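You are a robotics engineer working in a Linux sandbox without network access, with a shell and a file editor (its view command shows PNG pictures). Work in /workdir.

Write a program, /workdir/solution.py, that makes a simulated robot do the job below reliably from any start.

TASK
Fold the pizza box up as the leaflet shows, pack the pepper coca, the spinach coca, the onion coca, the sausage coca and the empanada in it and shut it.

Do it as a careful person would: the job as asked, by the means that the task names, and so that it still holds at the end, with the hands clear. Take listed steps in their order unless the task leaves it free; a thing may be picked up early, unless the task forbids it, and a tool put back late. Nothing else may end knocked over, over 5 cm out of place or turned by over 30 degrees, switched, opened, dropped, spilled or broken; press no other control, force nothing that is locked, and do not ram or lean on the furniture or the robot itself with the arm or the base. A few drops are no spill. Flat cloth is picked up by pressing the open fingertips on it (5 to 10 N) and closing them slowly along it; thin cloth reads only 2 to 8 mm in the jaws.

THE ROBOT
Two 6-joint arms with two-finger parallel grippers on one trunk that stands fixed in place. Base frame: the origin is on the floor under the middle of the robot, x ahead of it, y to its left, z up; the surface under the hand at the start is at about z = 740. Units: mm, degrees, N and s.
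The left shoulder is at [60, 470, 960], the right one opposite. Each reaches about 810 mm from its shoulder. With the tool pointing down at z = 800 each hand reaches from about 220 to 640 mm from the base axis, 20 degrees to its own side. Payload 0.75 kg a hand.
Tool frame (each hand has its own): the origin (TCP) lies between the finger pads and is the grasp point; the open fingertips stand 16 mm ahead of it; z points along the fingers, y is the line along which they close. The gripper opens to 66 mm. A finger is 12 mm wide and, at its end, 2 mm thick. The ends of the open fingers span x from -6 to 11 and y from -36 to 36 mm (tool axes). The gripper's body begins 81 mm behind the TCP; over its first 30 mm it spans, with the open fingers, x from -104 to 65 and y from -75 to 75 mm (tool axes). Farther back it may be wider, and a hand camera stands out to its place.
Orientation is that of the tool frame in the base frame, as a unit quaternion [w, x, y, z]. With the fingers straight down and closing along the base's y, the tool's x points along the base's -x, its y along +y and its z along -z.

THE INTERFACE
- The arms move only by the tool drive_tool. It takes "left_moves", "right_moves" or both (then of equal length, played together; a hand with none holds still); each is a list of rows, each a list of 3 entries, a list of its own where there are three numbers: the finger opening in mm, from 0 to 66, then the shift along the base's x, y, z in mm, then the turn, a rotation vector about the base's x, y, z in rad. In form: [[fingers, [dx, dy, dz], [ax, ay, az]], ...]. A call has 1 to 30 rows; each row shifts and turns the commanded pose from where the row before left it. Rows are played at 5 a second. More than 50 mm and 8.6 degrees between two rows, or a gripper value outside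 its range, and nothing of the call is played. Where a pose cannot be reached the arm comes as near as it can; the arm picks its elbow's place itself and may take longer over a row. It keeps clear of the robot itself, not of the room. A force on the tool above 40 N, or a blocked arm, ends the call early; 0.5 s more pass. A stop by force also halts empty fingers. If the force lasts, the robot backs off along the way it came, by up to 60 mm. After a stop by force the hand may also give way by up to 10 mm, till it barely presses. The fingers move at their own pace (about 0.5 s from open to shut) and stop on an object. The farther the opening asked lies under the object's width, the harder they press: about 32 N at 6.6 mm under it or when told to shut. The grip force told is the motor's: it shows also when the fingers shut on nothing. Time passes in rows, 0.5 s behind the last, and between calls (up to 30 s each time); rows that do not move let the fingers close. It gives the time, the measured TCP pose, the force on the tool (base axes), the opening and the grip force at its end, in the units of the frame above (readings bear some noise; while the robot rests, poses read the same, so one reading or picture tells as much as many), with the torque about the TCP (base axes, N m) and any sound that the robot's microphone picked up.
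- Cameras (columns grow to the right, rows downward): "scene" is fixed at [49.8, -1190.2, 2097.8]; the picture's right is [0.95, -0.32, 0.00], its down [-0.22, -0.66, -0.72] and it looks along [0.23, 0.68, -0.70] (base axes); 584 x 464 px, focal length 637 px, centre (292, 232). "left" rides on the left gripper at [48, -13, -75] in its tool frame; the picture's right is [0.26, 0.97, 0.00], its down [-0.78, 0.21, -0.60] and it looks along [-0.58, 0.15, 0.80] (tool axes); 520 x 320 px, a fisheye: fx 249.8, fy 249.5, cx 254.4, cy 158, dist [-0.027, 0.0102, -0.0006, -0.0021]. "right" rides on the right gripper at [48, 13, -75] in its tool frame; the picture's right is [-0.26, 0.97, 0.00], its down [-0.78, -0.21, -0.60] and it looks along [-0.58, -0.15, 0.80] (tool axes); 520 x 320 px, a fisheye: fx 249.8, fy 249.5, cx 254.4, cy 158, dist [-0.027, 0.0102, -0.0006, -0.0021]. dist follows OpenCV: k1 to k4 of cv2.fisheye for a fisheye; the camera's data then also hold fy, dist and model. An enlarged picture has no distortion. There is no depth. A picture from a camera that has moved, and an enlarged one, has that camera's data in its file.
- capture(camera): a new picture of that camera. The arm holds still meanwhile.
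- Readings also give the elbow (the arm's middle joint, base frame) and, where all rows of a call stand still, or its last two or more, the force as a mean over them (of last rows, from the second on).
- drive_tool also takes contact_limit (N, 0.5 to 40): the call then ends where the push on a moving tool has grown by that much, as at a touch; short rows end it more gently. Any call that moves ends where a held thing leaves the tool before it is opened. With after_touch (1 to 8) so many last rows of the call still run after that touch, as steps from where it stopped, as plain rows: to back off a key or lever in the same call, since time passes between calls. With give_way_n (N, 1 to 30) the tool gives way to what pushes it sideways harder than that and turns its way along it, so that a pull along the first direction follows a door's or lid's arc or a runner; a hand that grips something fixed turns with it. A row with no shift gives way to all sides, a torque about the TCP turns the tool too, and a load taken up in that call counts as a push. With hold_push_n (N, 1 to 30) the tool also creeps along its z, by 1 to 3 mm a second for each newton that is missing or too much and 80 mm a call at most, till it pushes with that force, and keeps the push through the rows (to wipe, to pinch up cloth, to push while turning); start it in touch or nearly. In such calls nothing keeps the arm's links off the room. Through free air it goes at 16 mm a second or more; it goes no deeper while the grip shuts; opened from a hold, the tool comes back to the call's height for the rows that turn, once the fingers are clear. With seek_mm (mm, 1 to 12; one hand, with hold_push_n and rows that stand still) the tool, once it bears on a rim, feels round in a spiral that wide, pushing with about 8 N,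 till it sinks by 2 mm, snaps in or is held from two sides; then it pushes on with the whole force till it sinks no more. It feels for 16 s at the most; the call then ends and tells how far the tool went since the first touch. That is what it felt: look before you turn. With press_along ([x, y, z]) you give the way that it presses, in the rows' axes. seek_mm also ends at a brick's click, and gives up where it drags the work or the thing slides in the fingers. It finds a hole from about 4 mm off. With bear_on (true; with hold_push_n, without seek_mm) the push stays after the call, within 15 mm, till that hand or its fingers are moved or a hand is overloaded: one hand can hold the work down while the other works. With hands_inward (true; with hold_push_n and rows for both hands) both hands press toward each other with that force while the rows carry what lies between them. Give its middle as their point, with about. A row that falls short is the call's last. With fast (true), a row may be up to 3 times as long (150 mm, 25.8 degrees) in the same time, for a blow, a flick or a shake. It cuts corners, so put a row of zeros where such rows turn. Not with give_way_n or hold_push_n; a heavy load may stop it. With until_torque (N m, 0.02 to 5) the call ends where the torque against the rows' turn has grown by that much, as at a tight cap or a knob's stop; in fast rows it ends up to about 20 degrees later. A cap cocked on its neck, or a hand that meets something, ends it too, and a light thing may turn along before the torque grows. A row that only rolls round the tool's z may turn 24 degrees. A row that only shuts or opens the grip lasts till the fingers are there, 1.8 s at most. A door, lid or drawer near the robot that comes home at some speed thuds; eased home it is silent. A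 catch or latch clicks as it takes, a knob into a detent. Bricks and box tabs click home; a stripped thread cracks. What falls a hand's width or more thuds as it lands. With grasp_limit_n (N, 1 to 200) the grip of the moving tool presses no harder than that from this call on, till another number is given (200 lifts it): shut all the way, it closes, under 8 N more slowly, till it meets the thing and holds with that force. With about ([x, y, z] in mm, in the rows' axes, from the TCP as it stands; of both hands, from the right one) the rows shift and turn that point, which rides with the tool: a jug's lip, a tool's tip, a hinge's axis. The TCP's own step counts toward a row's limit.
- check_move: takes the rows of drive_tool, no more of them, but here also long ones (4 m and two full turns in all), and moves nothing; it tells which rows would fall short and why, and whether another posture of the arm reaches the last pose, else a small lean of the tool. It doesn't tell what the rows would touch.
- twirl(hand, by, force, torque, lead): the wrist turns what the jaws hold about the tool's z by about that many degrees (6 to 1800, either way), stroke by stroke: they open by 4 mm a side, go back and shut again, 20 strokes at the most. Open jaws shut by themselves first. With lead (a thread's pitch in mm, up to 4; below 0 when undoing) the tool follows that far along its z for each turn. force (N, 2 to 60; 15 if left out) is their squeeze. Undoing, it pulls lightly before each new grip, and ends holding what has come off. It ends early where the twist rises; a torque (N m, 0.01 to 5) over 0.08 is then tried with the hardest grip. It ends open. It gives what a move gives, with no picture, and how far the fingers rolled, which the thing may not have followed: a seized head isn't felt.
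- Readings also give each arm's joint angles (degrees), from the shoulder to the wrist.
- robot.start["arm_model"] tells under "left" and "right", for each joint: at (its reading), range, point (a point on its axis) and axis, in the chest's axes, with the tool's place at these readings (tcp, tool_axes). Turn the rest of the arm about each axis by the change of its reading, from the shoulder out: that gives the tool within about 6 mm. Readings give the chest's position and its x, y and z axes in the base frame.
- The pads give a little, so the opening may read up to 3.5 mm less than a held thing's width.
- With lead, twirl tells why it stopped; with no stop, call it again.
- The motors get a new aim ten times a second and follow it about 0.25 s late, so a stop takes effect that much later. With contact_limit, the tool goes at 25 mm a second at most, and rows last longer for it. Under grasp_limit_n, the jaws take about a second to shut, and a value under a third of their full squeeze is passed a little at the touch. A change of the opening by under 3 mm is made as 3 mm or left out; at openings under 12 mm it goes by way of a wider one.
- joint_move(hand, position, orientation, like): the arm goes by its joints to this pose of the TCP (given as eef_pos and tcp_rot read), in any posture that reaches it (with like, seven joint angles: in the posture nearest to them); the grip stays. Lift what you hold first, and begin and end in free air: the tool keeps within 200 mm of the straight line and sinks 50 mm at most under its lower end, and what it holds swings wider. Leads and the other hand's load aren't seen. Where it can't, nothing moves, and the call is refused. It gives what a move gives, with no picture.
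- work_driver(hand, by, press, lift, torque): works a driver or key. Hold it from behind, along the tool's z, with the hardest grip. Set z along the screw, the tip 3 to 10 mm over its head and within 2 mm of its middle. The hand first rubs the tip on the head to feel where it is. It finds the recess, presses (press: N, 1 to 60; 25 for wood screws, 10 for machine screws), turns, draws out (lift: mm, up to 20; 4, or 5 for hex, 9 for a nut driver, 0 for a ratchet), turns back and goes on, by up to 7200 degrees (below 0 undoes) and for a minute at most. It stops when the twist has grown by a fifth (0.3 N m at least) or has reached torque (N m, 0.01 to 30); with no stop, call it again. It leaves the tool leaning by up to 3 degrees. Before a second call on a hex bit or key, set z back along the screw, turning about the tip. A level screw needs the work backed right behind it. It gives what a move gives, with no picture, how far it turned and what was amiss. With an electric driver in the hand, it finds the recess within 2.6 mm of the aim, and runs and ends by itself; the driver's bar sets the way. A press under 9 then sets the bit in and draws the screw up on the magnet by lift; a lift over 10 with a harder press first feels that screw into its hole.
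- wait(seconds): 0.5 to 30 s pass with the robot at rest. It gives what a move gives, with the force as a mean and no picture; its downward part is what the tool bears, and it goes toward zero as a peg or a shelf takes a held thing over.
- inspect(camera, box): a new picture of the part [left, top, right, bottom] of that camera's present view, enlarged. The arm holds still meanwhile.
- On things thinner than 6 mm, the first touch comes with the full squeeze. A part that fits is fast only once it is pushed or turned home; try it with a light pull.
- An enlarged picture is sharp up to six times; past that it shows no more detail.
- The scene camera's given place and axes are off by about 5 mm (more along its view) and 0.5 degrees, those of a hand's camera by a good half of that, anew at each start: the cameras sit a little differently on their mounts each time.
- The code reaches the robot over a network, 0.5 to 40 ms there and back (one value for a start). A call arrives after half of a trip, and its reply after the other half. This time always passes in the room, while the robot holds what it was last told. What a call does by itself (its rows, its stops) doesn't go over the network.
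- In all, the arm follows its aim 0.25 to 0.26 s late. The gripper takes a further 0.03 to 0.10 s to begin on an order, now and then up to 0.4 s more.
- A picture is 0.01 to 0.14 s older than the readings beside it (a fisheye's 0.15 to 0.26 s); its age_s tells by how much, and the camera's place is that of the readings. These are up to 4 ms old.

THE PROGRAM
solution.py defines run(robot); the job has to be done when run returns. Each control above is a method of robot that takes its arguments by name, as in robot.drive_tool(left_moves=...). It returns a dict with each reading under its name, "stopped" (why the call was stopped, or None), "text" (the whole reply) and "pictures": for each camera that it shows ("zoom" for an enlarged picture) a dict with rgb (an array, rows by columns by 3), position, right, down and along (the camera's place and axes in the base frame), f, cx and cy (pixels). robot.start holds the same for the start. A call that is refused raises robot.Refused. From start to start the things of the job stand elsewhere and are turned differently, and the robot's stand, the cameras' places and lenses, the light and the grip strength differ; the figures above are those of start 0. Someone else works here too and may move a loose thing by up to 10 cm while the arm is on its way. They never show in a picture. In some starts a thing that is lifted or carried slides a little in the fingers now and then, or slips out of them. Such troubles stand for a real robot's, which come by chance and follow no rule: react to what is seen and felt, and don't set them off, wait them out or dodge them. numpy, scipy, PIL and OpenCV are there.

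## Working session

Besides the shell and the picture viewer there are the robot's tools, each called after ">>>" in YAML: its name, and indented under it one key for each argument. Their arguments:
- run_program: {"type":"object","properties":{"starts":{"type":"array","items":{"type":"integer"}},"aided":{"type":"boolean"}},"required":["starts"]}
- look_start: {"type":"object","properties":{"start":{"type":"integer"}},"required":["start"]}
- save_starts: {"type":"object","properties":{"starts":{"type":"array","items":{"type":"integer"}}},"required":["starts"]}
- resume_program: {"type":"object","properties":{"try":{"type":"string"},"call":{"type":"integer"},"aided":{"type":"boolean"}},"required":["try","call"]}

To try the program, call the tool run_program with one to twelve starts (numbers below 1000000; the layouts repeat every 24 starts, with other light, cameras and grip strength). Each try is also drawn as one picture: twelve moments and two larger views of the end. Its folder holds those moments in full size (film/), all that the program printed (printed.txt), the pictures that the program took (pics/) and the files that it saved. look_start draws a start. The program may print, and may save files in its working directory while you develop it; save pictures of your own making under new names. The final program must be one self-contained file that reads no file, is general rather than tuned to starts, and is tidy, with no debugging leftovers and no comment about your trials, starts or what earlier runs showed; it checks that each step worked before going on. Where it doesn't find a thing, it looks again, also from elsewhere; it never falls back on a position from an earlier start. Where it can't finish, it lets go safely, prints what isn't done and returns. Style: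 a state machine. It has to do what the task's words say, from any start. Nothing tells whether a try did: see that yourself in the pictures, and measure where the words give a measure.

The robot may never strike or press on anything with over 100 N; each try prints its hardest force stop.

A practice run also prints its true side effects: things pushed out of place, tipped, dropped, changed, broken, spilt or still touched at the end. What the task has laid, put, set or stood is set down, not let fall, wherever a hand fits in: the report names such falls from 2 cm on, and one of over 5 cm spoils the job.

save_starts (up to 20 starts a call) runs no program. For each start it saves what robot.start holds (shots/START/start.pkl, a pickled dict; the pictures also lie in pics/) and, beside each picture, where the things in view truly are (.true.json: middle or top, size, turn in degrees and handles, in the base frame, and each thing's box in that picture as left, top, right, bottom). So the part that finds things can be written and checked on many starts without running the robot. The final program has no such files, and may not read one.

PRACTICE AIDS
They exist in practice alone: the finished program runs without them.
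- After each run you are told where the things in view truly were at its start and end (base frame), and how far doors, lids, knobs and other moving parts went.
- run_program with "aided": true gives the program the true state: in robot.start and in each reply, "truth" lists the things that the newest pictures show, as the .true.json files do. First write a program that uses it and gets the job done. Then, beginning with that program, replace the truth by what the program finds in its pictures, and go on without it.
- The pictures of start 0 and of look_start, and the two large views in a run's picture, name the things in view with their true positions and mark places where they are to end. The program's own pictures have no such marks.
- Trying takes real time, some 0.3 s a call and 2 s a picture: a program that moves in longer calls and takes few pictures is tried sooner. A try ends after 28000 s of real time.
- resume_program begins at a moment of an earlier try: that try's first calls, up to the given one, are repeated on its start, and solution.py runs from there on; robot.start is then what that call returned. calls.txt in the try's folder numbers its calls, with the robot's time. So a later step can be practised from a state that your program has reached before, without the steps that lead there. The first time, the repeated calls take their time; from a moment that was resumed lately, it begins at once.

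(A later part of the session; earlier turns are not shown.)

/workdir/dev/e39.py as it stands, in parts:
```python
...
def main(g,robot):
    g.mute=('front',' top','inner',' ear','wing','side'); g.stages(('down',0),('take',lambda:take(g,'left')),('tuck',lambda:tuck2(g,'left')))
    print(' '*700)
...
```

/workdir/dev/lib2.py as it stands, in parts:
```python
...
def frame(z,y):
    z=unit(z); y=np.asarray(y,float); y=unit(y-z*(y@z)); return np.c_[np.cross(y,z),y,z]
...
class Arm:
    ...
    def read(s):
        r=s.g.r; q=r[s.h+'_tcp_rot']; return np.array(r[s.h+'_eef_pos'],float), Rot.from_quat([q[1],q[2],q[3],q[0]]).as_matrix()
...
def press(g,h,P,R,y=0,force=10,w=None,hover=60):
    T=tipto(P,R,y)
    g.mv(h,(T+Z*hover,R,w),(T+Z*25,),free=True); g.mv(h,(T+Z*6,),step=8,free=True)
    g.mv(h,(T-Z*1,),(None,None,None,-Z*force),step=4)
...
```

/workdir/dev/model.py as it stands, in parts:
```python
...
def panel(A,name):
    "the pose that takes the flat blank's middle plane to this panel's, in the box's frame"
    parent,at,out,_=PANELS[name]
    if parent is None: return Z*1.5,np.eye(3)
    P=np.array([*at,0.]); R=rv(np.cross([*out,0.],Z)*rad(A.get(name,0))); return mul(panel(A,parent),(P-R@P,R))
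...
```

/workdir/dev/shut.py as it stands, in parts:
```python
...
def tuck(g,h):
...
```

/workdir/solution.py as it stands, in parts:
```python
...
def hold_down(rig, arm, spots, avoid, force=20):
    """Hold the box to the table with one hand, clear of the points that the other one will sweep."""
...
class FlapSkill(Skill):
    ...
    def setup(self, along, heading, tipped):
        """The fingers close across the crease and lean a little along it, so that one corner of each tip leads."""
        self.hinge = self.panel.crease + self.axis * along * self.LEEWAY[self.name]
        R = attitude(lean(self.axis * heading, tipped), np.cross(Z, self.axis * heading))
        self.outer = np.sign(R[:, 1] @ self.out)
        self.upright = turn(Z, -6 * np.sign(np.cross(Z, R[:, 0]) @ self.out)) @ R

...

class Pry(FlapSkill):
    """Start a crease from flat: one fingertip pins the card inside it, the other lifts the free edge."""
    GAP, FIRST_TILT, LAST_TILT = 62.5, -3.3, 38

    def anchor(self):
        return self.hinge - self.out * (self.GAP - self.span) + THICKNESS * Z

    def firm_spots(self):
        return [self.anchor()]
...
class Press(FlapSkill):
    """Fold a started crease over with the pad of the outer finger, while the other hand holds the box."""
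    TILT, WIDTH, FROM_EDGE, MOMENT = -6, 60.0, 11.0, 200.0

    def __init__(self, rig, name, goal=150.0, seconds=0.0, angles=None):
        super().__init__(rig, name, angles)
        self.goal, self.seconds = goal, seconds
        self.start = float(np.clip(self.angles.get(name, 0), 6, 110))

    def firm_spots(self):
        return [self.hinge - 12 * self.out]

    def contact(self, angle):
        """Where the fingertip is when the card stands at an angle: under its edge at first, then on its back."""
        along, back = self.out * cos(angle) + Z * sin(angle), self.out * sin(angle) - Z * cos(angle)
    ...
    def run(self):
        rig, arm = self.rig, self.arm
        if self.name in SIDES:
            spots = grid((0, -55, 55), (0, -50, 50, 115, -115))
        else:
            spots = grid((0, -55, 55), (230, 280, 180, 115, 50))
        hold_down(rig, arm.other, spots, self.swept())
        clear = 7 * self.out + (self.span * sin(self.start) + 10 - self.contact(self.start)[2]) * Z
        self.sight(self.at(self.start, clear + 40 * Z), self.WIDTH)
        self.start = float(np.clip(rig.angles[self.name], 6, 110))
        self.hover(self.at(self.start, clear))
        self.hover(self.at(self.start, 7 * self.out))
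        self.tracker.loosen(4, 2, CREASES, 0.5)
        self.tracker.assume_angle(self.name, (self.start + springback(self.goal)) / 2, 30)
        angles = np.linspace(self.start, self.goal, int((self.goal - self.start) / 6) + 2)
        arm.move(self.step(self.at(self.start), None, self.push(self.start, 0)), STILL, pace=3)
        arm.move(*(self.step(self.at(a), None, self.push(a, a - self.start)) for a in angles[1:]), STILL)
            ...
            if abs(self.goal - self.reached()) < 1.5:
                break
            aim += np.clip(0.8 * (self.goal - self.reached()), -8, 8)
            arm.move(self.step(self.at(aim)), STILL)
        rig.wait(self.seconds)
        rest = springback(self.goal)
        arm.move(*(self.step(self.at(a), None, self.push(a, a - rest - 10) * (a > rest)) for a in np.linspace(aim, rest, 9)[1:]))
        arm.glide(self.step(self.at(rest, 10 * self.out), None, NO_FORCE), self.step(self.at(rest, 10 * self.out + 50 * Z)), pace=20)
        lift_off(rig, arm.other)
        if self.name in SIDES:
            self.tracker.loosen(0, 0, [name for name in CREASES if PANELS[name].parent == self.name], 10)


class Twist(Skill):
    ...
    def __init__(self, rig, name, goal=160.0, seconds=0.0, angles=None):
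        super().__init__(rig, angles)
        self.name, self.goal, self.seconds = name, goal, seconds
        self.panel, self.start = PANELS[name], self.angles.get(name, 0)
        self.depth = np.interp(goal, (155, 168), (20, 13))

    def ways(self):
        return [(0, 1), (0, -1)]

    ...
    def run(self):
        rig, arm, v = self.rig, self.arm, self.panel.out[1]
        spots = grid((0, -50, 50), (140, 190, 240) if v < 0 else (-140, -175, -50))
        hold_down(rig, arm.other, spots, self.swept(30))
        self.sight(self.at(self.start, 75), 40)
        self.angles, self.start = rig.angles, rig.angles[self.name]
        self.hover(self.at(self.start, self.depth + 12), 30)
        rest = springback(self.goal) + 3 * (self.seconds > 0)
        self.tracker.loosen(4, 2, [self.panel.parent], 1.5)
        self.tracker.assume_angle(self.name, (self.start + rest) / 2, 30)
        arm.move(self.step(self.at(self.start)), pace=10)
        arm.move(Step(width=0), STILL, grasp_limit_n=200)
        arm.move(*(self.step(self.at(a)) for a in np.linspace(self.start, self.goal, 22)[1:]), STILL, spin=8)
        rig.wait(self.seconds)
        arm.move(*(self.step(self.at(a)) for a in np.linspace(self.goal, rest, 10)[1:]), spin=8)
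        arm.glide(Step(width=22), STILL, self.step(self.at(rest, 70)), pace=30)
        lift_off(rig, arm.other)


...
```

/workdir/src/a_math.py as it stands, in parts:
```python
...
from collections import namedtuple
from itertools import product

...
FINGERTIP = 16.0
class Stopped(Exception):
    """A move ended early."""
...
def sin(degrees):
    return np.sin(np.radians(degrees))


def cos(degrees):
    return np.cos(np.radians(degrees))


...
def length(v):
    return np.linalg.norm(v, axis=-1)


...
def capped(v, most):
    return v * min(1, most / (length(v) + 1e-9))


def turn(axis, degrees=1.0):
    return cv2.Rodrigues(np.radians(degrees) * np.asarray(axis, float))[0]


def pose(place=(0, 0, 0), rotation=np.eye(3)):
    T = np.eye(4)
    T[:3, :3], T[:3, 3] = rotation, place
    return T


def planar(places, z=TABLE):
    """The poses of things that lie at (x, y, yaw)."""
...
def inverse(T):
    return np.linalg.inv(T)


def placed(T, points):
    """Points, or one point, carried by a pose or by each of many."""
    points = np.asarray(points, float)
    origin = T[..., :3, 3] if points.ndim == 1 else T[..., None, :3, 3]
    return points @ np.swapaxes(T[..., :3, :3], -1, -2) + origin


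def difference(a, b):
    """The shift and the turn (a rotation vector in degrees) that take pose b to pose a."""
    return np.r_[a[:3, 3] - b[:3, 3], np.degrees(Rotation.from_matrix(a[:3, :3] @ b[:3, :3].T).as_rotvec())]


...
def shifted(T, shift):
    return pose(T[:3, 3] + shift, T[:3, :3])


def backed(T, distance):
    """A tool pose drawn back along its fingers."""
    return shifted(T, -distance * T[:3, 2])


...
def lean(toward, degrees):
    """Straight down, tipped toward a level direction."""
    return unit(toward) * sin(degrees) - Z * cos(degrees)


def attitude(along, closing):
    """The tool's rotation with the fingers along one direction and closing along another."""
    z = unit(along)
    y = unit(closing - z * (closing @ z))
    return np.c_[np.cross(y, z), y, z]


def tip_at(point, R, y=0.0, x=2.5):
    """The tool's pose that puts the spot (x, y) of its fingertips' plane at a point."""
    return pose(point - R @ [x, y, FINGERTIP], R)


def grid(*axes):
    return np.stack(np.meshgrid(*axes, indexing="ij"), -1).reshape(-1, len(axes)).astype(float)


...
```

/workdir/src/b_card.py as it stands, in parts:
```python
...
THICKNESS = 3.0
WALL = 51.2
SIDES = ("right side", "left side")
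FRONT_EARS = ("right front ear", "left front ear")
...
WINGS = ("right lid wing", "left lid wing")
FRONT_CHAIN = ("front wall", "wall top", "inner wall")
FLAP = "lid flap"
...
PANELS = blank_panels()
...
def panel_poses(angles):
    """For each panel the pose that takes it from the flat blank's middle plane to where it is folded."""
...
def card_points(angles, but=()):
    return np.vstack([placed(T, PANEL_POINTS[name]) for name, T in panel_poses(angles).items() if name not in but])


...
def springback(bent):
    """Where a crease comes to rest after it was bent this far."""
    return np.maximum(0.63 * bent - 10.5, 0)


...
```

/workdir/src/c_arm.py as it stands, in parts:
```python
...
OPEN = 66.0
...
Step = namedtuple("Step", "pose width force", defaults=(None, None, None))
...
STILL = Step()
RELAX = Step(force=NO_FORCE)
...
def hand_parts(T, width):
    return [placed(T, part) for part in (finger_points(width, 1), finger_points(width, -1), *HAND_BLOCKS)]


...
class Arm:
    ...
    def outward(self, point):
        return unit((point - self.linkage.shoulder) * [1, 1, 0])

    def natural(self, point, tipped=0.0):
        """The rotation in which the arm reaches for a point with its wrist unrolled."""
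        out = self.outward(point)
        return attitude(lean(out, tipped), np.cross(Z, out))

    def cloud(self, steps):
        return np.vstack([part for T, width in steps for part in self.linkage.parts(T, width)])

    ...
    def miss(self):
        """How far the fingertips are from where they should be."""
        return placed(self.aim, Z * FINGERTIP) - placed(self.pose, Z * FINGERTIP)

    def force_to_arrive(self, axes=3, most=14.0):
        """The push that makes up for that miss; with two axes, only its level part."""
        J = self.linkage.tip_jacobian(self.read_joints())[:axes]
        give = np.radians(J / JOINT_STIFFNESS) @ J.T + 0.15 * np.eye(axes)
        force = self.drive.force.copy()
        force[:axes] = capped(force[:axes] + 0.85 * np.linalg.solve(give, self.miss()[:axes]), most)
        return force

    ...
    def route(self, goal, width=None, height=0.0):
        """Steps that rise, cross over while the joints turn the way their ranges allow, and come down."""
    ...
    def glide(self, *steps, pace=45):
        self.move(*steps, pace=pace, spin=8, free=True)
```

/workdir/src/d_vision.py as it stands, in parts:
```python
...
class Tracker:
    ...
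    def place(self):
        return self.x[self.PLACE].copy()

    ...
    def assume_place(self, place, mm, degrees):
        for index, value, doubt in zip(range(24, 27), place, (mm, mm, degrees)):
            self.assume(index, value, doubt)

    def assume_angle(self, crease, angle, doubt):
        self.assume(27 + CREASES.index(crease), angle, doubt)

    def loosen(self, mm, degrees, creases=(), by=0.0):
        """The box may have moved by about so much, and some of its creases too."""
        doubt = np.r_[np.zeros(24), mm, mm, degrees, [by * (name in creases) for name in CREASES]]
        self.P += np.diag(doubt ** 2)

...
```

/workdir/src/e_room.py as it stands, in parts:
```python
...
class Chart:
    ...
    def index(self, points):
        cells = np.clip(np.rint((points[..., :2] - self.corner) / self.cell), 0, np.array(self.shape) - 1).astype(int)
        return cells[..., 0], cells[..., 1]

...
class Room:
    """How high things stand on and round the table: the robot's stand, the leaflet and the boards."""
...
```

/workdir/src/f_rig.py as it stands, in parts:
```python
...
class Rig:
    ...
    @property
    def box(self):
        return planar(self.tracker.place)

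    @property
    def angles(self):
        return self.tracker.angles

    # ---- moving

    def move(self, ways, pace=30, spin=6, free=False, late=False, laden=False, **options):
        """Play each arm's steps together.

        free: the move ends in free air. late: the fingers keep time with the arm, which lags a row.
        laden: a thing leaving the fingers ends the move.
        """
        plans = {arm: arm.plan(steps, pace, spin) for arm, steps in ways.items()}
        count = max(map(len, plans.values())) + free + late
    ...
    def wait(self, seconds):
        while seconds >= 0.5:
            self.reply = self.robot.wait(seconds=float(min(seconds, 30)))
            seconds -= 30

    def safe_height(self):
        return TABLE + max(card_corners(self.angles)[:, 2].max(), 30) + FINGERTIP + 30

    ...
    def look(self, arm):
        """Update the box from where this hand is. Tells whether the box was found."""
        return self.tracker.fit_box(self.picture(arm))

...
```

```bash
cd /workdir && cp -r src /tmp/src_old && cat > src/g_skills.py <<'E'


# ---------------------------------------------------------------- moves on the box

class Skill:
    """A move that can be made in several ways, each given by a few tool poses in the box's frame."""
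    ENOUGH, WIDTH, BERTH = 1.2, OPEN, 25

    def __init__(self, rig, angles=None):
        self.rig, self.tracker = rig, rig.tracker
        self.angles = rig.angles if angles is None else angles
        self.arm, self.helpers = None, []

    def ways(self):
        """Each way's drawback, followed by its settings."""
        raise NotImplementedError

    def setup(self, *settings):
        raise NotImplementedError

    def outline(self):
        """The poses that the hand must be able to take, in their order."""
        raise NotImplementedError

    def firm_spots(self):
        """The points that the hand presses on, which need the table under them."""
        return [np.zeros(3)]

    # ---- planning

    @cached_property
    def table(self):
        """The settings, drawbacks, outlines and firm spots of all ways."""
        rows = []
        for drawback, *settings in self.ways():
            self.setup(*settings)
            rows.append((settings, drawback, self.outline(), self.firm_spots()))
        settings, *columns = zip(*rows) if rows else ([], [], np.zeros((0, 1, 4, 4)), np.zeros((0, 1, 3)))
        return (settings, *map(np.array, columns))

    def ratings(self, arm, boxes):
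        """How comfortable each way is for an arm, with the box at each of these poses."""
        *_, paths, spots = self.table
        firm = (placed(boxes[:, None], spots)[..., 0].min(-1) - Room.FIRM_FROM) / 5 + 1
        return np.minimum(self.rig.comfort(arm, boxes[:, None, None] @ paths), firm)

    def best_comfort(self, arm, boxes):
        parts = np.array_split(boxes, len(boxes) * len(self.table[0]) // 20000 + 1)
        return np.concatenate([self.ratings(arm, part).max(1, initial=-9) for part in parts])

    def comfort(self, boxes):
        """How comfortable the best way is, the other hand's part included."""
        best = np.full(len(boxes), -9.0)
        for arm in self.rig.arms:
            comfort = self.best_comfort(arm, boxes)
            for helper in self.helpers:
                likely = comfort > np.maximum(best, 0)
                comfort[likely] = np.minimum(comfort[likely], helper.best_comfort(arm.other, boxes[likely]))
            best = np.maximum(best, comfort)
        return best

    def ranked(self, arms, box):
        """The ways that can be played, as (merit, arm, settings), the best first."""
        found = [(min(comfort, self.ENOUGH) - drawback * np.clip(comfort, 0.3, 1), arm, settings) for arm in arms
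                 for comfort, settings, drawback in zip(self.ratings(arm, box[None])[0], *self.table[:2]) if comfort > 0]
        return sorted(found, key=lambda way: -way[0])

    def adopt(self, arm, settings):
        self.arm = arm
        self.setup(*settings)

    def swept(self, box):
        """The room that the arm needs for this move."""
        path = list(box @ np.array(self.outline()))
        return self.arm.cloud([(T, self.WIDTH) for T in path + [shifted(path[0], 70 * Z), shifted(path[-1], 70 * Z)]])

    def choose(self, box, variety=0):
        """Settle on a good way that leaves the other hand room for its part. Tells whether there is one."""
        ways = self.ranked(self.rig.arms, box)
        skip = variety % max(1, sum(merit > ways[0][0] - 0.5 for merit, *_ in ways))
        hopeless = []
        for _, arm, settings in ways[skip:] + ways[:skip]:
            self.adopt(arm, settings)
            if hopeless.count(arm) < 4 and all(helper.fit_beside(self, box) for helper in self.helpers):
                return True
            hopeless.append(arm)
        return False

    def fit_beside(self, main, box):
        """Settle on a way for the other hand that keeps clear of a move. Tells whether there is one."""
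        taken, arm, best = cKDTree(self.taken_by(main, box)), main.arm.other, (-99, None)
        for merit, _, settings in self.ranked([arm], box)[:60]:
            if merit > best[0]:
                self.adopt(arm, settings)
                gap = taken.query(self.swept(box)[::3], distance_upper_bound=60)[0].min()
                if gap > self.BERTH:
                    best = max(best, (merit + (min(gap, 55) - 55) / 15, settings), key=lambda way: way[0])
        if best[1] is not None:
            self.adopt(arm, best[1])
        return best[1] is not None

    def taken_by(self, main, box):
        return main.swept(box)

    # ---- playing

    def step(self, T=None, width=None, force=None):
        """A step given in the box's frame."""
        box = self.rig.box
        return Step(None if T is None else box @ T, width, None if force is None else box[:3, :3] @ force)

    def tip(self, y=0.0, x=2.5):
        """Where a spot of the fingertips' plane is, in the box's frame."""
        return placed(inverse(self.rig.box) @ self.arm.pose, [x, y, FINGERTIP])

    def fly(self, T, width=None):
        self.rig.fly(self.arm, self.rig.box @ T, self.WIDTH if width is None else width)

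    def sight(self, T, width=None):
        """Hover at a pose and take a close look at the box."""
        self.fly(T, width)
        self.tracker.loosen(2.5, 1)
        if not self.rig.look(self.arm):
            raise Stopped("the box is not where it was")

    def hover(self, T, width=None):
        """Come to rest at a pose in free air."""
        for _ in range(3):
            self.arm.glide(self.step(T, width), pace=15)
            if length(difference(self.arm.aim, self.rig.box @ T)[:3]) < 1.2:
                break

    def lift_off(self):
        here = self.arm.aim
        self.arm.glide(RELAX, Step(shifted(here, 12 * Z)), Step(shifted(here, 80 * Z)), pace=35)


class Hold(Skill):
    """Press the box to the table with shut fingertips, on card that lies flat, while it stays or moves some way."""
    WIDTH = 0.0

    def __init__(self, rig, spots, way=np.zeros(3), angles=None):
        super().__init__(rig, angles)
        self.spots, self.way = spots, way

    def ways(self):
        raised = card_points(self.angles)
        raised = cKDTree(np.vstack([raised[raised[:, 2] > 9], Z * 1e3]))
        fingers = np.vstack(hand_parts(np.eye(4), 0)[:2])
        for spot, heading, tipped in product(self.spots, range(0, 360, 30), (8, 22, 36)):
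            self.setup(spot, heading, tipped)
            if raised.query(placed(self.pressing, fingers), distance_upper_bound=12)[0].min() > 9:
                yield tipped / 70 + length(spot - self.spots[0]) / 250, spot, heading, tipped

    def setup(self, spot, heading, tipped):
        toward = turn(Z, heading)[:, 0]
        self.spot = np.r_[spot, THICKNESS]
        self.pressing = tip_at(self.spot, attitude(lean(toward, tipped), np.cross(Z, toward)), x=7.0)

    def outline(self):
        return [self.pressing] + [planar(self.way, 0) @ self.pressing] * bool(self.way.any())

    def firm_spots(self):
        return [self.spot, placed(planar(self.way, 0), self.spot)]

    def take(self, force=20.0):
        touch_down(self.rig, {self.arm: self.rig.box @ self.pressing}, force)


def touch_down(rig, goals, force, width=0.0):
    """Bring fingertips down on the card and press."""
    height = rig.safe_height()
    rig.move({arm: arm.route(shifted(T, 25 * Z), width, height) for arm, T in goals.items()}, 45, 8, free=True)
    rig.move({arm: [Step(shifted(T, 6 * Z))] for arm, T in goals.items()}, 10, free=True)
    rig.move({arm: [Step(T), Step(force=-force * Z)] for arm, T in goals.items()}, 4)


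class Drag:
    """Slide the flat blank some way, given in its own frame, with a fingertip of each hand on it."""
    FORCE = 9.0
    SPOTS = np.r_[grid((0, -70, 70), (0, -60, 60, 180, 230, 280)), grid((0, -60, 60), (-120,))]

    def __init__(self, rig, way):
        self.rig, self.way, self.holds = rig, way, []

    def choose(self, box):
        hold = Hold(self.rig, self.SPOTS, self.way)
        options = [list({tuple(way[2][0]): way for way in hold.ranked([arm], box)[::-1]}.values()) for arm in self.rig.arms]

        def merit(pair):
            apart = (box[:2, :2] @ (pair[0][2][0] - pair[1][2][0]))[1]
            return min(way[0] for way in pair) + min(apart, 360) / 120

        for pair in sorted(product(*options), key=merit, reverse=True)[:12]:
            self.holds = [Hold(self.rig, self.SPOTS, self.way) for _ in pair]
            for hold, (_, arm, settings) in zip(self.holds, pair):
                hold.adopt(arm, settings)
            if cKDTree(self.holds[0].swept(box)).query(self.holds[1].swept(box))[0].min() > 35:
                return True
        return False

    def run(self):
        rig, box, down = self.rig, self.rig.box, -self.FORCE * Z
        travel = {hold: placed(box @ planar(self.way, 0), hold.spot) - placed(box, hold.spot) for hold in self.holds}
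        shares = np.linspace(0, 1, int(max(map(length, travel.values())) / 8) + 3)[1:]
        arms = [hold.arm for hold in self.holds]
        touch_down(rig, {hold.arm: box @ hold.pressing for hold in self.holds}, self.FORCE)
        rig.assume_moved(self.way, 10, 3)
        rig.move({hold.arm: [Step(box @ planar(self.way * share, 0) @ hold.pressing, None,
                                  down + capped(travel[hold] / 2, self.FORCE / 2)) for share in shares] + [STILL]
                  for hold in self.holds})
        for _ in range(4):
            if max(length(arm.miss()[:2]) for arm in arms) < 2.5:
                break
            rig.move({arm: [Step(force=arm.force_to_arrive(2, 12)), STILL] for arm in arms})
        rig.move({arm: [Step(force=down)] for arm in arms})
        rig.move({arm: [RELAX, Step(shifted(arm.aim, 12 * Z)), Step(shifted(arm.aim, 80 * Z))] for arm in arms}, 35, free=True)


class Grip(Skill):
    """Pinch a side wall from above, to hold the box or to carry it some way, given in its own frame."""
    WIDTH, DEPTH = 30.0, 23.0

    def __init__(self, rig, spots, way=np.zeros(3), angles=None):
        super().__init__(rig, angles)
        self.spots, self.way = spots, way

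    def ways(self):
        for name, v, flip, tipped in product(SIDES, self.spots, (1, -1), (0, -10, 10, -20, 20)):
            if self.angles[name] > 70:
                yield abs(tipped) / 60 + abs(v - self.spots[0]) / 100, name, v, flip, tipped

    def setup(self, name, v, flip, tipped):
        up = PANELS[name].out
        self.name = name
        self.pinch = tip_at(PANELS[name].crease + up * (WALL - self.DEPTH) + Y * v,
                            attitude(Y * sin(tipped) - up * cos(tipped), Z * flip))

    def at(self, angle=None):
        return panel_poses({self.name: self.angles[self.name] if angle is None else angle})[self.name] @ self.pinch

    def outline(self):
        return [planar(self.way * share, 0) @ self.at() for share in (0, 0.5, 1)]

    def take(self):
        self.sight(backed(self.at(), 85), 40)
        self.angles = self.rig.angles
        self.hover(backed(self.at(), self.DEPTH + 12), self.WIDTH)
        self.arm.move(self.step(self.at()), pace=12)
        self.arm.move(Step(width=0), STILL, grasp_limit_n=200)
        if not 0.8 < self.arm.width < 7:
            raise Stopped("the side wall is not in the fingers")

    def let_go(self):
        self.arm.glide(RELAX, Step(width=24), STILL, Step(backed(self.arm.aim, 80)), pace=30)

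    def run(self):
        self.take()
        count = int(max(length(self.way[:2]) / 12, abs(self.way[2]) / 3)) + 2
        steps = [self.step(planar(self.way * share, 3) @ self.at()) for share in np.linspace(0, 1, count)]
        self.rig.assume_moved(self.way, 5, 3)
        self.arm.move(*steps, self.step(self.at()), STILL, pace=14)
        self.let_go()


# ---------------------------------------------------------------- sides, ears, wings and flap

class FlapSkill(Skill):
    """A move on a side, a wing or the flap while the panel that it hangs on lies flat."""
    LEEWAY = {**dict.fromkeys(SIDES, 65), **dict.fromkeys(WINGS, 35), FLAP: 55}

    def __init__(self, rig, name, angles=None):
        super().__init__(rig, angles)
        self.name, self.panel = name, PANELS[name]
        self.out, self.axis = self.panel.out, np.cross(self.panel.out, Z)
        self.span = ((self.panel.outline - self.panel.crease[:2]) @ self.out[:2]).max()

    def ways(self):
        for along, heading, tipped in product((0, -0.5, 0.5, -1, 1), (1, -1), (6, 12, 18)):
            yield tipped / 40 + abs(along) / 5, along, heading, tipped

    def setup(self, along, heading, tipped):
        """The fingers close across the crease and lean a little along it, so that one corner of each tip leads."""
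        self.hinge = self.panel.crease + self.axis * along * self.LEEWAY[self.name]
        R = attitude(lean(self.axis * heading, tipped), np.cross(Z, self.axis * heading))
        self.outer = np.sign(R[:, 1] @ self.out)
        self.upright = turn(Z, -6 * np.sign(np.cross(Z, R[:, 0]) @ self.out)) @ R

    def finger_at(self, point, tilt, width, finger):
        """The pose with the outer (1) or the inner (-1) fingertip at a point, tilted the way the card folds."""
        return tip_at(point, turn(self.axis, tilt) @ self.upright, finger * self.outer * width / 2, 7.5)


E
python3 - <<'E'
old=open('/tmp/src_old/g_skills.py').read()
rest=old[old.index('class Pry('):]
rest=rest.replace('''        self.start = float(np.clip(self.angles.get(name, 0), 6, 110))
''','''        self.start = float(np.clip(self.angles.get(name, 0), 6, 110))
        if name in SIDES:
            spots = np.r_[grid((0, -55, 55), (0, -50, 50)), grid((0,), (115, -115))]
        else:
            spots = grid((0, -40, 40), (260, 220, 290, 180))
        self.helpers = [Hold(rig, spots, angles=angles)]
''')
rest=rest.replace('''        rig, arm = self.rig, self.arm
        if self.name in SIDES:
            spots = grid((0, -55, 55), (0, -50, 50, 115, -115))
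        else:
            spots = grid((0, -55, 55), (230, 280, 180, 115, 50))
        hold_down(rig, arm.other, spots, self.swept())
''','''        rig, arm, (holder,) = self.rig, self.arm, self.helpers
        holder.take()
''').replace("self.sight(self.at(self.start, clear + 40 * Z), self.WIDTH)","self.sight(self.at(self.start, clear + 40 * Z))").replace("lift_off(rig, arm.other)","holder.lift_off()")
rest=rest.replace('''while the other hand holds the box."""

    def __init__(self, rig, name, goal=160.0''','''while the other hand holds the box."""
    WIDTH = 30.0

    def __init__(self, rig, name, goal=160.0''')
rest=rest.replace('''        self.depth = np.interp(goal, (155, 168), (20, 13))
''','''        self.depth = np.interp(goal, (155, 168), (20, 13))
        spots = (170, 240, -160) if name in FRONT_EARS else (-140, -180, -50, 240, 295)
        self.helpers = [Hold(rig, grid((0,), spots), angles=angles)]
''').replace('''        rig, arm, v = self.rig, self.arm, self.panel.out[1]
        spots = grid((0, -50, 50), (140, 190, 240) if v < 0 else (-140, -175, -50))
        hold_down(rig, arm.other, spots, self.swept(30))
''','''        rig, arm, (holder,) = self.rig, self.arm, self.helpers
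        holder.take()
''').replace("self.hover(self.at(self.start, self.depth + 12), 30)","self.hover(self.at(self.start, self.depth + 12), self.WIDTH)")
open('/workdir/src/g_skills.py','a').write(rest)
s=open('/workdir/src/a_math.py').read().replace("from itertools import product","from functools import cached_property\nfrom itertools import product")
open('/workdir/src/a_math.py','w').write(s)
s=open('/workdir/src/f_rig.py').read().replace('''    # ---- moving
''','''    def assume_moved(self, way, mm, degrees):
        """The box has gone some way, given in its own frame."""
        self.tracker.assume_place(np.r_[placed(self.box, np.r_[way[:2], 0])[:2], self.tracker.place[2] + way[2]], mm, degrees)

    # ---- moving
''')
open('/workdir/src/f_rig.py','w').write(s)
E
cat > src/h_front.py <<'E'


# ---------------------------------------------------------------- the front

def ray(degrees):
    """The way in which a panel of the front points when it is bent so far in all."""
    return Z * sin(degrees) - Y * cos(degrees)


class Front(Skill):
    """Raise the front wall, roll the inner wall over it and squeeze the two together.

    The other hand first lifts the box, so that a finger gets under the card. Then it holds a side upright,
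    which makes that side's ear a stop for the wall.
    """
    WIDTH, LIFT, SIDE_HELD = 60.0, 45.0, 92.0
    HINGE = np.array([0, -91.5, THICKNESS / 2])
    RAISING = ((12, 90), (25, 86), (40, 84), (55, 84), (70, 84), (85, 84))
    LEAVING = ((70, 84), (55, 84), (42, 84), (45, 125))
    # the wall's angle, the bend above it, and the push on the inner wall
    ROLLING = ((30, 0, 0), (45, 0, 0), (60, 0, 0), (75, 3, 0), (88, 8, 2), (90, 25, 3), (90, 42, 3), (90, 55, 4))
    # the bend above the wall, the tool's lean, the push, the squeeze, and how far along the inner wall
    CLOSING = ((70, 33, 3, 0, 40), (85, 25, 4, 0, 40), (100, 15, 4, 0, 40), (112, 8, 4, 0, 40), (124, 3, 4, 1, 40),
               (136, 0, 3, 2, 42), (148, 0, 3, 2, 44), (158, 0, 1, 3, 45))

    def __init__(self, rig, angles=None):
        super().__init__(rig, angles)
        self.wall = self.angles.get("front wall", 0)
        self.bend = self.angles.get("wall top", 0) + self.angles.get("inner wall", 0)
        self.helpers = [Grip(rig, (50, 25), angles=angles)]

    def ways(self):
        for u, flip in product((0, -25, 25), (1, -1)):
            yield abs(u) / 60, u, flip

    def setup(self, u, flip):
        self.hinge, self.flip = self.HINGE + X * u, flip

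    def finger_at(self, offset, tipped, width, finger):
        """The pose with the fingertip nearer the lid (1) or the other one (-1) at an offset from the wall's crease."""
        return tip_at(self.hinge + offset, attitude(lean(Y, tipped), Y * self.flip), finger * self.flip * width / 2)

    def under(self, offset):
        return self.finger_at(offset, 35, self.WIDTH, -1)

    @staticmethod
    def on_inner_wall(wall, bend, along):
        return WALL * ray(wall) + 6.5 * ray(wall + min(0.6 * bend, 90)) + along * ray(wall + bend) + 2 * ray(wall + bend - 90)

    def rolling(self, wall, bend, push):
        T = self.finger_at(self.on_inner_wall(wall, bend, 40), 36, self.WIDTH, 1)
        return T, self.WIDTH, -push * ray(wall + bend - 90)

    def closing(self, bend, tipped, push, squeeze, along):
        offset = self.on_inner_wall(90, bend, along)
        width = (offset[1] + THICKNESS / 2) / cos(tipped)
        return self.finger_at(offset, tipped, width, 1), width - squeeze, 2 * Y * (push > 1) - push * Z

    def outline(self):
        raising = [self.under(-120 * Y + 2.5 * Z), self.under(84 * ray(85)), self.under(125 * ray(45))] * (self.wall < 22)
        return raising + [self.rolling(*self.ROLLING[k])[0] for k in (0, 4, 7)] + [self.closing(*row)[0] for row in self.CLOSING[1::3]]

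    def run(self):
        (holder,) = self.helpers
        if self.wall < 22:
            self.raise_wall(holder)
        else:
            holder.take()
            self.hold_upright(holder)
        self.roll()
        self.squeeze()
        self.arm.glide(RELAX, Step(width=50), STILL, STILL, Step(shifted(self.arm.aim, 80 * Z)))
        holder.let_go()

    def hold_upright(self, holder):
        holder.arm.move(self.step(holder.at()), Step(force=-8 * Z), self.step(holder.at(self.SIDE_HELD), None, -14 * Z), pace=12)

    def expect(self, wall, top, inner, doubt):
        for name, angle, spread in zip(FRONT_CHAIN, (wall, top, inner), (doubt, 2, 1.3 * doubt)):
            self.tracker.assume_angle(name, angle, spread)

    def raise_wall(self, holder):
        arm = self.arm
        holder.take()
        self.sight(self.under(-125 * Y + 70 * Z))
        self.hover(self.under(-120 * Y + 12.5 * Z))
        arm.move(self.step(self.under(-118 * Y + 2.5 * Z)), pace=6)
        self.expect(20, 3, 3, 20)
        self.tracker.loosen(3, 1.5, SIDES + FRONT_EARS, 3)
        holder.arm.move(self.step(shifted(holder.at(), self.LIFT * Z)), STILL, pace=12)
        arm.move(self.step(self.under(-93 * Y + 2.5 * Z)), STILL, pace=8)
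        self.hold_upright(holder)
        arm.move(*(self.step(self.under(reach * ray(angle))) for angle, reach in self.RAISING + self.LEAVING), pace=12)
        self.expect(34, 3, 3, 8)
        self.sight(shifted(self.rolling(30, 0, 0)[0], 60 * Z - 25 * Y))
        self.wall = self.rig.angles["front wall"]
        if self.wall < 22:
            raise Stopped("the front wall has not come up")

    def roll(self):
        arm = self.arm
        rows = [self.rolling(*row) for row in self.ROLLING if row[1] > self.bend or self.bend < 15 and row[0] > self.wall]
        rows += [self.closing(*row) for row in self.CLOSING if row[0] > self.bend + 10]
        first = self.rolling(self.wall, self.bend, 0)[0]
        off = 20 * ray(self.wall + self.bend - 90)
        self.fly(shifted(first, off + 40 * Z))
        self.hover(shifted(first, off))
        self.expect(70, 55, 50, 25)
        arm.move(self.step(first), *(self.step(*row) for row in rows), STILL, pace=12, late=True, grasp_limit_n=200)

    def squeeze(self):
        """Scrape the tabs along the base into their slots, with the outer finger set on the wall anew each time."""
        arm = self.arm
        for push, lift in ((0, 0), (0, 0), (-4, 0), (-4, 3), (-8, 3), (-8, 6), (-12, 6)):
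            T = self.finger_at(8.5 * Z - THICKNESS / 2 * Y, 0, arm.width, -1)
            arm.move(self.step(T, 0, push * Y + lift * Z), STILL, STILL, pace=5)
            if arm.width < 11:
                return self.expect(90, 80, 99, 10)
        return self.expect(55, 55, 35, 20)


class PressTop(Skill):
    """Press the rolled front down, which drives its tabs home."""
    WIDTH = 0.0

    def ways(self):
        for heading, tipped in product(range(0, 360, 30), (8, 20)):
            yield tipped / 40, heading, tipped

    def setup(self, heading, tipped):
        toward = turn(Z, heading)[:, 0]
        self.pressing = tip_at(np.array([0, -87.5, 55]), attitude(lean(toward, tipped), np.cross(Z, toward)), x=7.0)

    def outline(self):
        return [self.pressing]

    def run(self):
        self.sight(shifted(self.pressing, 70 * Z), 40)
        self.hover(shifted(self.pressing, 8 * Z), 0)
        self.arm.move(self.step(self.pressing), Step(force=-12 * Z), STILL, Step(force=-22 * Z), STILL, pace=4)
        self.lift_off()
E
cat > src/i_lid.py <<'E'


# ---------------------------------------------------------------- the lid

class RaiseLid(Skill):
    """Bend the back wall up by lifting the lid at a wing, while the other hand holds the base down."""
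    WIDTH, GOAL, SECONDS = 30.0, 60.0, 30

    def __init__(self, rig, angles=None):
        super().__init__(rig, angles)
        self.start = self.angles.get("back wall", 0)
        self.helpers = [Hold(rig, grid((0, -40, 40), (15, -10, 40)), angles=angles)]

    def ways(self):
        for name, flip, tipped in product(WINGS, (1, -1), (0, -15, 15)):
            yield abs(tipped) / 50, name, flip, tipped

    def setup(self, name, flip, tipped):
        self.name, self.flip, self.tipped = name, flip, tipped

    def at(self, angle):
        """The hand stays about upright while the wing turns between its fingers."""
        wing, bent = PANELS[self.name], self.angles[self.name]
        spot = placed(panel_poses({"back wall": angle, self.name: bent})[self.name], wing.crease + 25 * wing.out + 10 * Y)
        R = panel_poses({"back wall": 0.1 * angle, self.name: bent})[self.name][:3, :3]
        return tip_at(spot, R @ attitude(Y * sin(self.tipped) - wing.out * cos(self.tipped), Z * self.flip))

    def outline(self):
        return [self.at(angle) for angle in np.linspace(self.start, self.GOAL, 4)]

    def run(self):
        rig, arm, (holder,) = self.rig, self.arm, self.helpers
        holder.take()
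        self.sight(backed(self.at(self.start), 75), 40)
        self.angles = rig.angles
        self.hover(backed(self.at(self.start), 30), self.WIDTH)
        arm.move(self.step(self.at(self.start)), pace=10)
        arm.move(Step(width=0), STILL, grasp_limit_n=200)
        rest = springback(self.GOAL) - 3
        self.tracker.loosen(3, 1.5, [self.name], 3)
        self.tracker.assume_angle("back wall", rest, 9)
        self.tracker.assume_angle("lid", 0, 4)
        arm.move(*(self.step(self.at(angle)) for angle in np.linspace(self.start, self.GOAL, 13)[1:]), STILL)
        rig.wait(self.SECONDS)
        arm.move(*(self.step(self.at(angle)) for angle in np.linspace(self.GOAL, rest, 8)[1:]))
        arm.glide(Step(width=40), STILL, self.step(backed(self.at(rest), 80)), pace=30)
        holder.lift_off()


def level_fingers(toward, tipped):
    """The fingers lean one way and close across it, with the gripping corners of their tips lowest."""
    return attitude(lean(toward, tipped), np.cross(Z, toward))


class Brace(Skill):
    """Hold the box by pressing on the top of its front, from ahead of it so that the lid can come down."""
    WIDTH = 45.0

    def ways(self):
        return [(0, 45), (0.1, 50), (0.2, 40)]

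    def setup(self, tipped):
        self.pressing = tip_at(np.array([0, -89, 54]), level_fingers(Y, tipped), x=7.7)

    def outline(self):
        return [self.pressing]

    def take(self):
        self.sight(shifted(self.pressing, 70 * Z))
        self.hover(shifted(self.pressing, 8 * Z))
        self.arm.move(self.step(self.pressing), Step(force=-8 * Z), pace=4)


class Tuck(Skill):
    """Bend the flap in with the pad of one finger and lead it down behind the front, then press the lid shut."""
    BERTH = 10
    # the lid's angle and the flap's
    PATH = ((70, 66), (70, 72), (71, 78), (71, 84), (72, 90), (72, 95), (72, 100), (72, 104), (75, 104), (78, 104), (80, 103))

    def ways(self):
        for flip, tipped in product((1, -1), (12, 18)):
            yield tipped / 40, flip, tipped

    def setup(self, flip, tipped):
        self.flip, self.rotation = flip, attitude(lean(Y, tipped), Y * flip)

    def front_finger_at(self, point):
        return tip_at(point, self.rotation, -self.flip * OPEN / 2)

    def at(self, lid, flap, off=0.0):
        T = panel_poses({"back wall": 89, "lid": lid, FLAP: flap})[FLAP]
        return self.front_finger_at(placed(T, PANELS[FLAP].crease + 23 * Y - (THICKNESS / 2 + off) * Z))

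    def on_lid(self):
        return self.front_finger_at(np.array([0, -66, 54]))

    def outline(self):
        return [self.at(62, 60, 30), self.at(*self.PATH[-1]), self.on_lid()]

    def taken_by(self, main, box):
        return main.arm.cloud([(box @ main.backstop, main.WIDTH)])

    def take(self):
        """Come over from the front's top and take the lid's spring on the flap."""
        arm, lid, flap = self.arm, self.rig.angles["lid"], self.rig.angles[FLAP]
        here, ahead = inverse(self.rig.box) @ arm.aim, shifted(self.at(lid, flap, 30), 20 * Z)
        arm.glide(RELAX, self.step(shifted(here, 15 * Z - 10 * Y)), self.step(shifted(here, 25 * Z - 55 * Y)),
                  self.step(pose(ahead[:3, 3] - 85 * Y, here[:3, :3]), OPEN), pace=30)
        arm.glide(*arm.route(self.rig.box @ shifted(ahead, -30 * Y)), pace=30)
        self.rig.look(arm)
        lid, self.rest = self.rig.angles["lid"], self.rig.angles[FLAP]
        self.hover(self.at(lid, self.rest, 18))
        arm.move(self.step(self.at(lid, self.rest)), self.step(self.at(max(lid + 4, 66), self.rest + 5), None, -Z), pace=5)

    def run(self):
        rig, arm = self.rig, self.arm
        pushes = [0.08 * max(flap - self.rest, 0) for _, flap in self.PATH]
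        for row, push in zip(self.PATH, pushes):
            rig.move({arm: [self.step(self.at(*row), None, push * Y - 2 * Z)], arm.other: [self.step(force=-push * Y)]}, 5)
        here = inverse(rig.box) @ arm.aim
        rig.move({arm: [RELAX, self.step(shifted(here, 5 * Z - 15 * Y)), self.step(shifted(here, 60 * Z - 15 * Y))],
                  arm.other: [RELAX]}, 10)
        arm.glide(self.step(shifted(self.on_lid(), 55 * Z)), pace=30)
        arm.move(self.step(self.on_lid(), None, -3 * Z), Step(force=-10 * Z), pace=6)
        rig.wait(30)
        self.lift_off()


class Shut(Skill):
    """Swing the lid over with one hand, which then backs the box while the other one tucks the flap in."""
    WIDTH, HANDED_OVER = 45.0, 58.0

    def __init__(self, rig, angles=None):
        super().__init__(rig, angles)
        self.wall, self.lid = self.angles.get("back wall", 0), self.angles.get("lid", 0)
        self.helpers = [Brace(rig, angles), Tuck(rig, angles)]

    def ways(self):
        return [(0, 55), (0.1, 60), (0.2, 65), (0.2, 50)]

    def setup(self, tipped):
        self.rotation = level_fingers(-Y, tipped)
        self.backstop = tip_at(np.array([0, 94, 42]), self.rotation, x=-2.6)

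    def at(self, wall, lid, along, off=0.0):
        T = panel_poses({"back wall": wall, "lid": lid})["lid"]
        return tip_at(placed(T, PANELS["lid"].crease + along * Y - (THICKNESS / 2 + off) * Z), self.rotation)

    def path(self):
        """The poses and pushes that first raise the back wall and then bend the lid over."""
        first = np.interp(self.wall + self.lid, (40, 90), (160, 80))
        rows = [(self.at(wall, self.lid, min(first, np.interp(wall, (35, 50, 62, 76, 90), (160, 150, 130, 100, 80)))), -1.5 * Y)
                for wall in np.linspace(self.wall, 90, 8)]
        return rows + [(self.at(90, lid, 80 + lid / 5), -1.5 * Y - (lid > 40) * Z)
                       for lid in np.linspace(self.lid, self.HANDED_OVER, 7)[1:]]

    def approach(self):
        return self.at(self.wall, self.lid, np.interp(self.wall + self.lid, (40, 90), (160, 80)), 30)

    def outline(self):
        return [shifted(self.approach(), 50 * Y)] + [T for T, _ in self.path()[1::3]] + [self.backstop]

    def run(self):
        rig, arm, (brace, tuck) = self.rig, self.arm, self.helpers
        brace.take()
        self.fly(shifted(self.approach(), 90 * Y + 20 * Z))
        self.hover(self.approach())
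        for name, angle in (("back wall", 60), ("lid", 30)):
            self.tracker.assume_angle(name, angle, 25)
        arm.move(*(self.step(T, None, push) for T, push in self.path()), STILL, pace=15)
        self.tracker.loosen(2, 0.7, [FLAP], 3)
        self.tracker.assume_angle("back wall", 90, 1)
        self.tracker.assume_angle("lid", self.HANDED_OVER + 6, 5)
        tuck.take()
        here = inverse(rig.box) @ arm.aim
        arm.glide(RELAX, self.step(shifted(here, 30 * Z + 10 * Y)), self.step(shifted(self.backstop, 70 * Z + 40 * Y)),
                  self.step(shifted(self.backstop, 25 * Y)), pace=30)
        self.hover(shifted(self.backstop, 6 * Y))
        arm.move(self.step(self.backstop), pace=3)
        self.tracker.loosen(5, 2)
        for name, angle, doubt in (("back wall", 70, 18), ("lid", 70, 22), (FLAP, 70, 12)):
            self.tracker.assume_angle(name, angle, doubt)
        tuck.run()
        arm.glide(self.step(shifted(self.backstop, 40 * Y + 30 * Z)))
E
python3 - <<'E'
s=open('/workdir/src/g_skills.py').read()
s=s.replace('''        toward = turn(Z, heading)[:, 0]
        self.spot = np.r_[spot, THICKNESS]
        self.pressing = tip_at(self.spot, attitude(lean(toward, tipped), np.cross(Z, toward)), x=7.0)
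''','''        self.spot = np.r_[spot, THICKNESS]
        self.pressing = tip_at(self.spot, leaning(turn(Z, heading)[:, 0], tipped), x=7.0)
''').replace("R = attitude(lean(self.axis * heading, tipped), np.cross(Z, self.axis * heading))","R = leaning(self.axis * heading, tipped)")
open('/workdir/src/g_skills.py','w').write(s)
s=open('/workdir/src/h_front.py').read()
s=s.replace('''        toward = turn(Z, heading)[:, 0]
        self.pressing = tip_at(np.array([0, -87.5, 55]), attitude(lean(toward, tipped), np.cross(Z, toward)), x=7.0)
''','''        self.pressing = tip_at(np.array([0, -87.5, 55]), leaning(turn(Z, heading)[:, 0], tipped), x=7.0)
''')
open('/workdir/src/h_front.py','w').write(s)
s=open('/workdir/src/i_lid.py').read()
i=s.index('def level_fingers'); j=s.index('class Brace')
s=(s[:i]+s[j:]).replace('level_fingers','leaning')
open('/workdir/src/i_lid.py','w').write(s)
s=open('/workdir/src/a_math.py').read()
s=s.replace('''def tip_at(''','''def leaning(toward, degrees):
    """The tool's rotation with the fingers tipped one way and closing across it; their tips then grip best."""
    return attitude(lean(toward, degrees), np.cross(Z, toward))


def tip_at(''')
open('/workdir/src/a_math.py','w').write(s)
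s=open('/workdir/src/c_arm.py').read()
s=s.replace('''        out = self.outward(point)
        return attitude(lean(out, tipped), np.cross(Z, out))
''','''        return leaning(self.outward(point), tipped)
''')
open('/workdir/src/c_arm.py','w').write(s)
E
```

```text
(no output)
```

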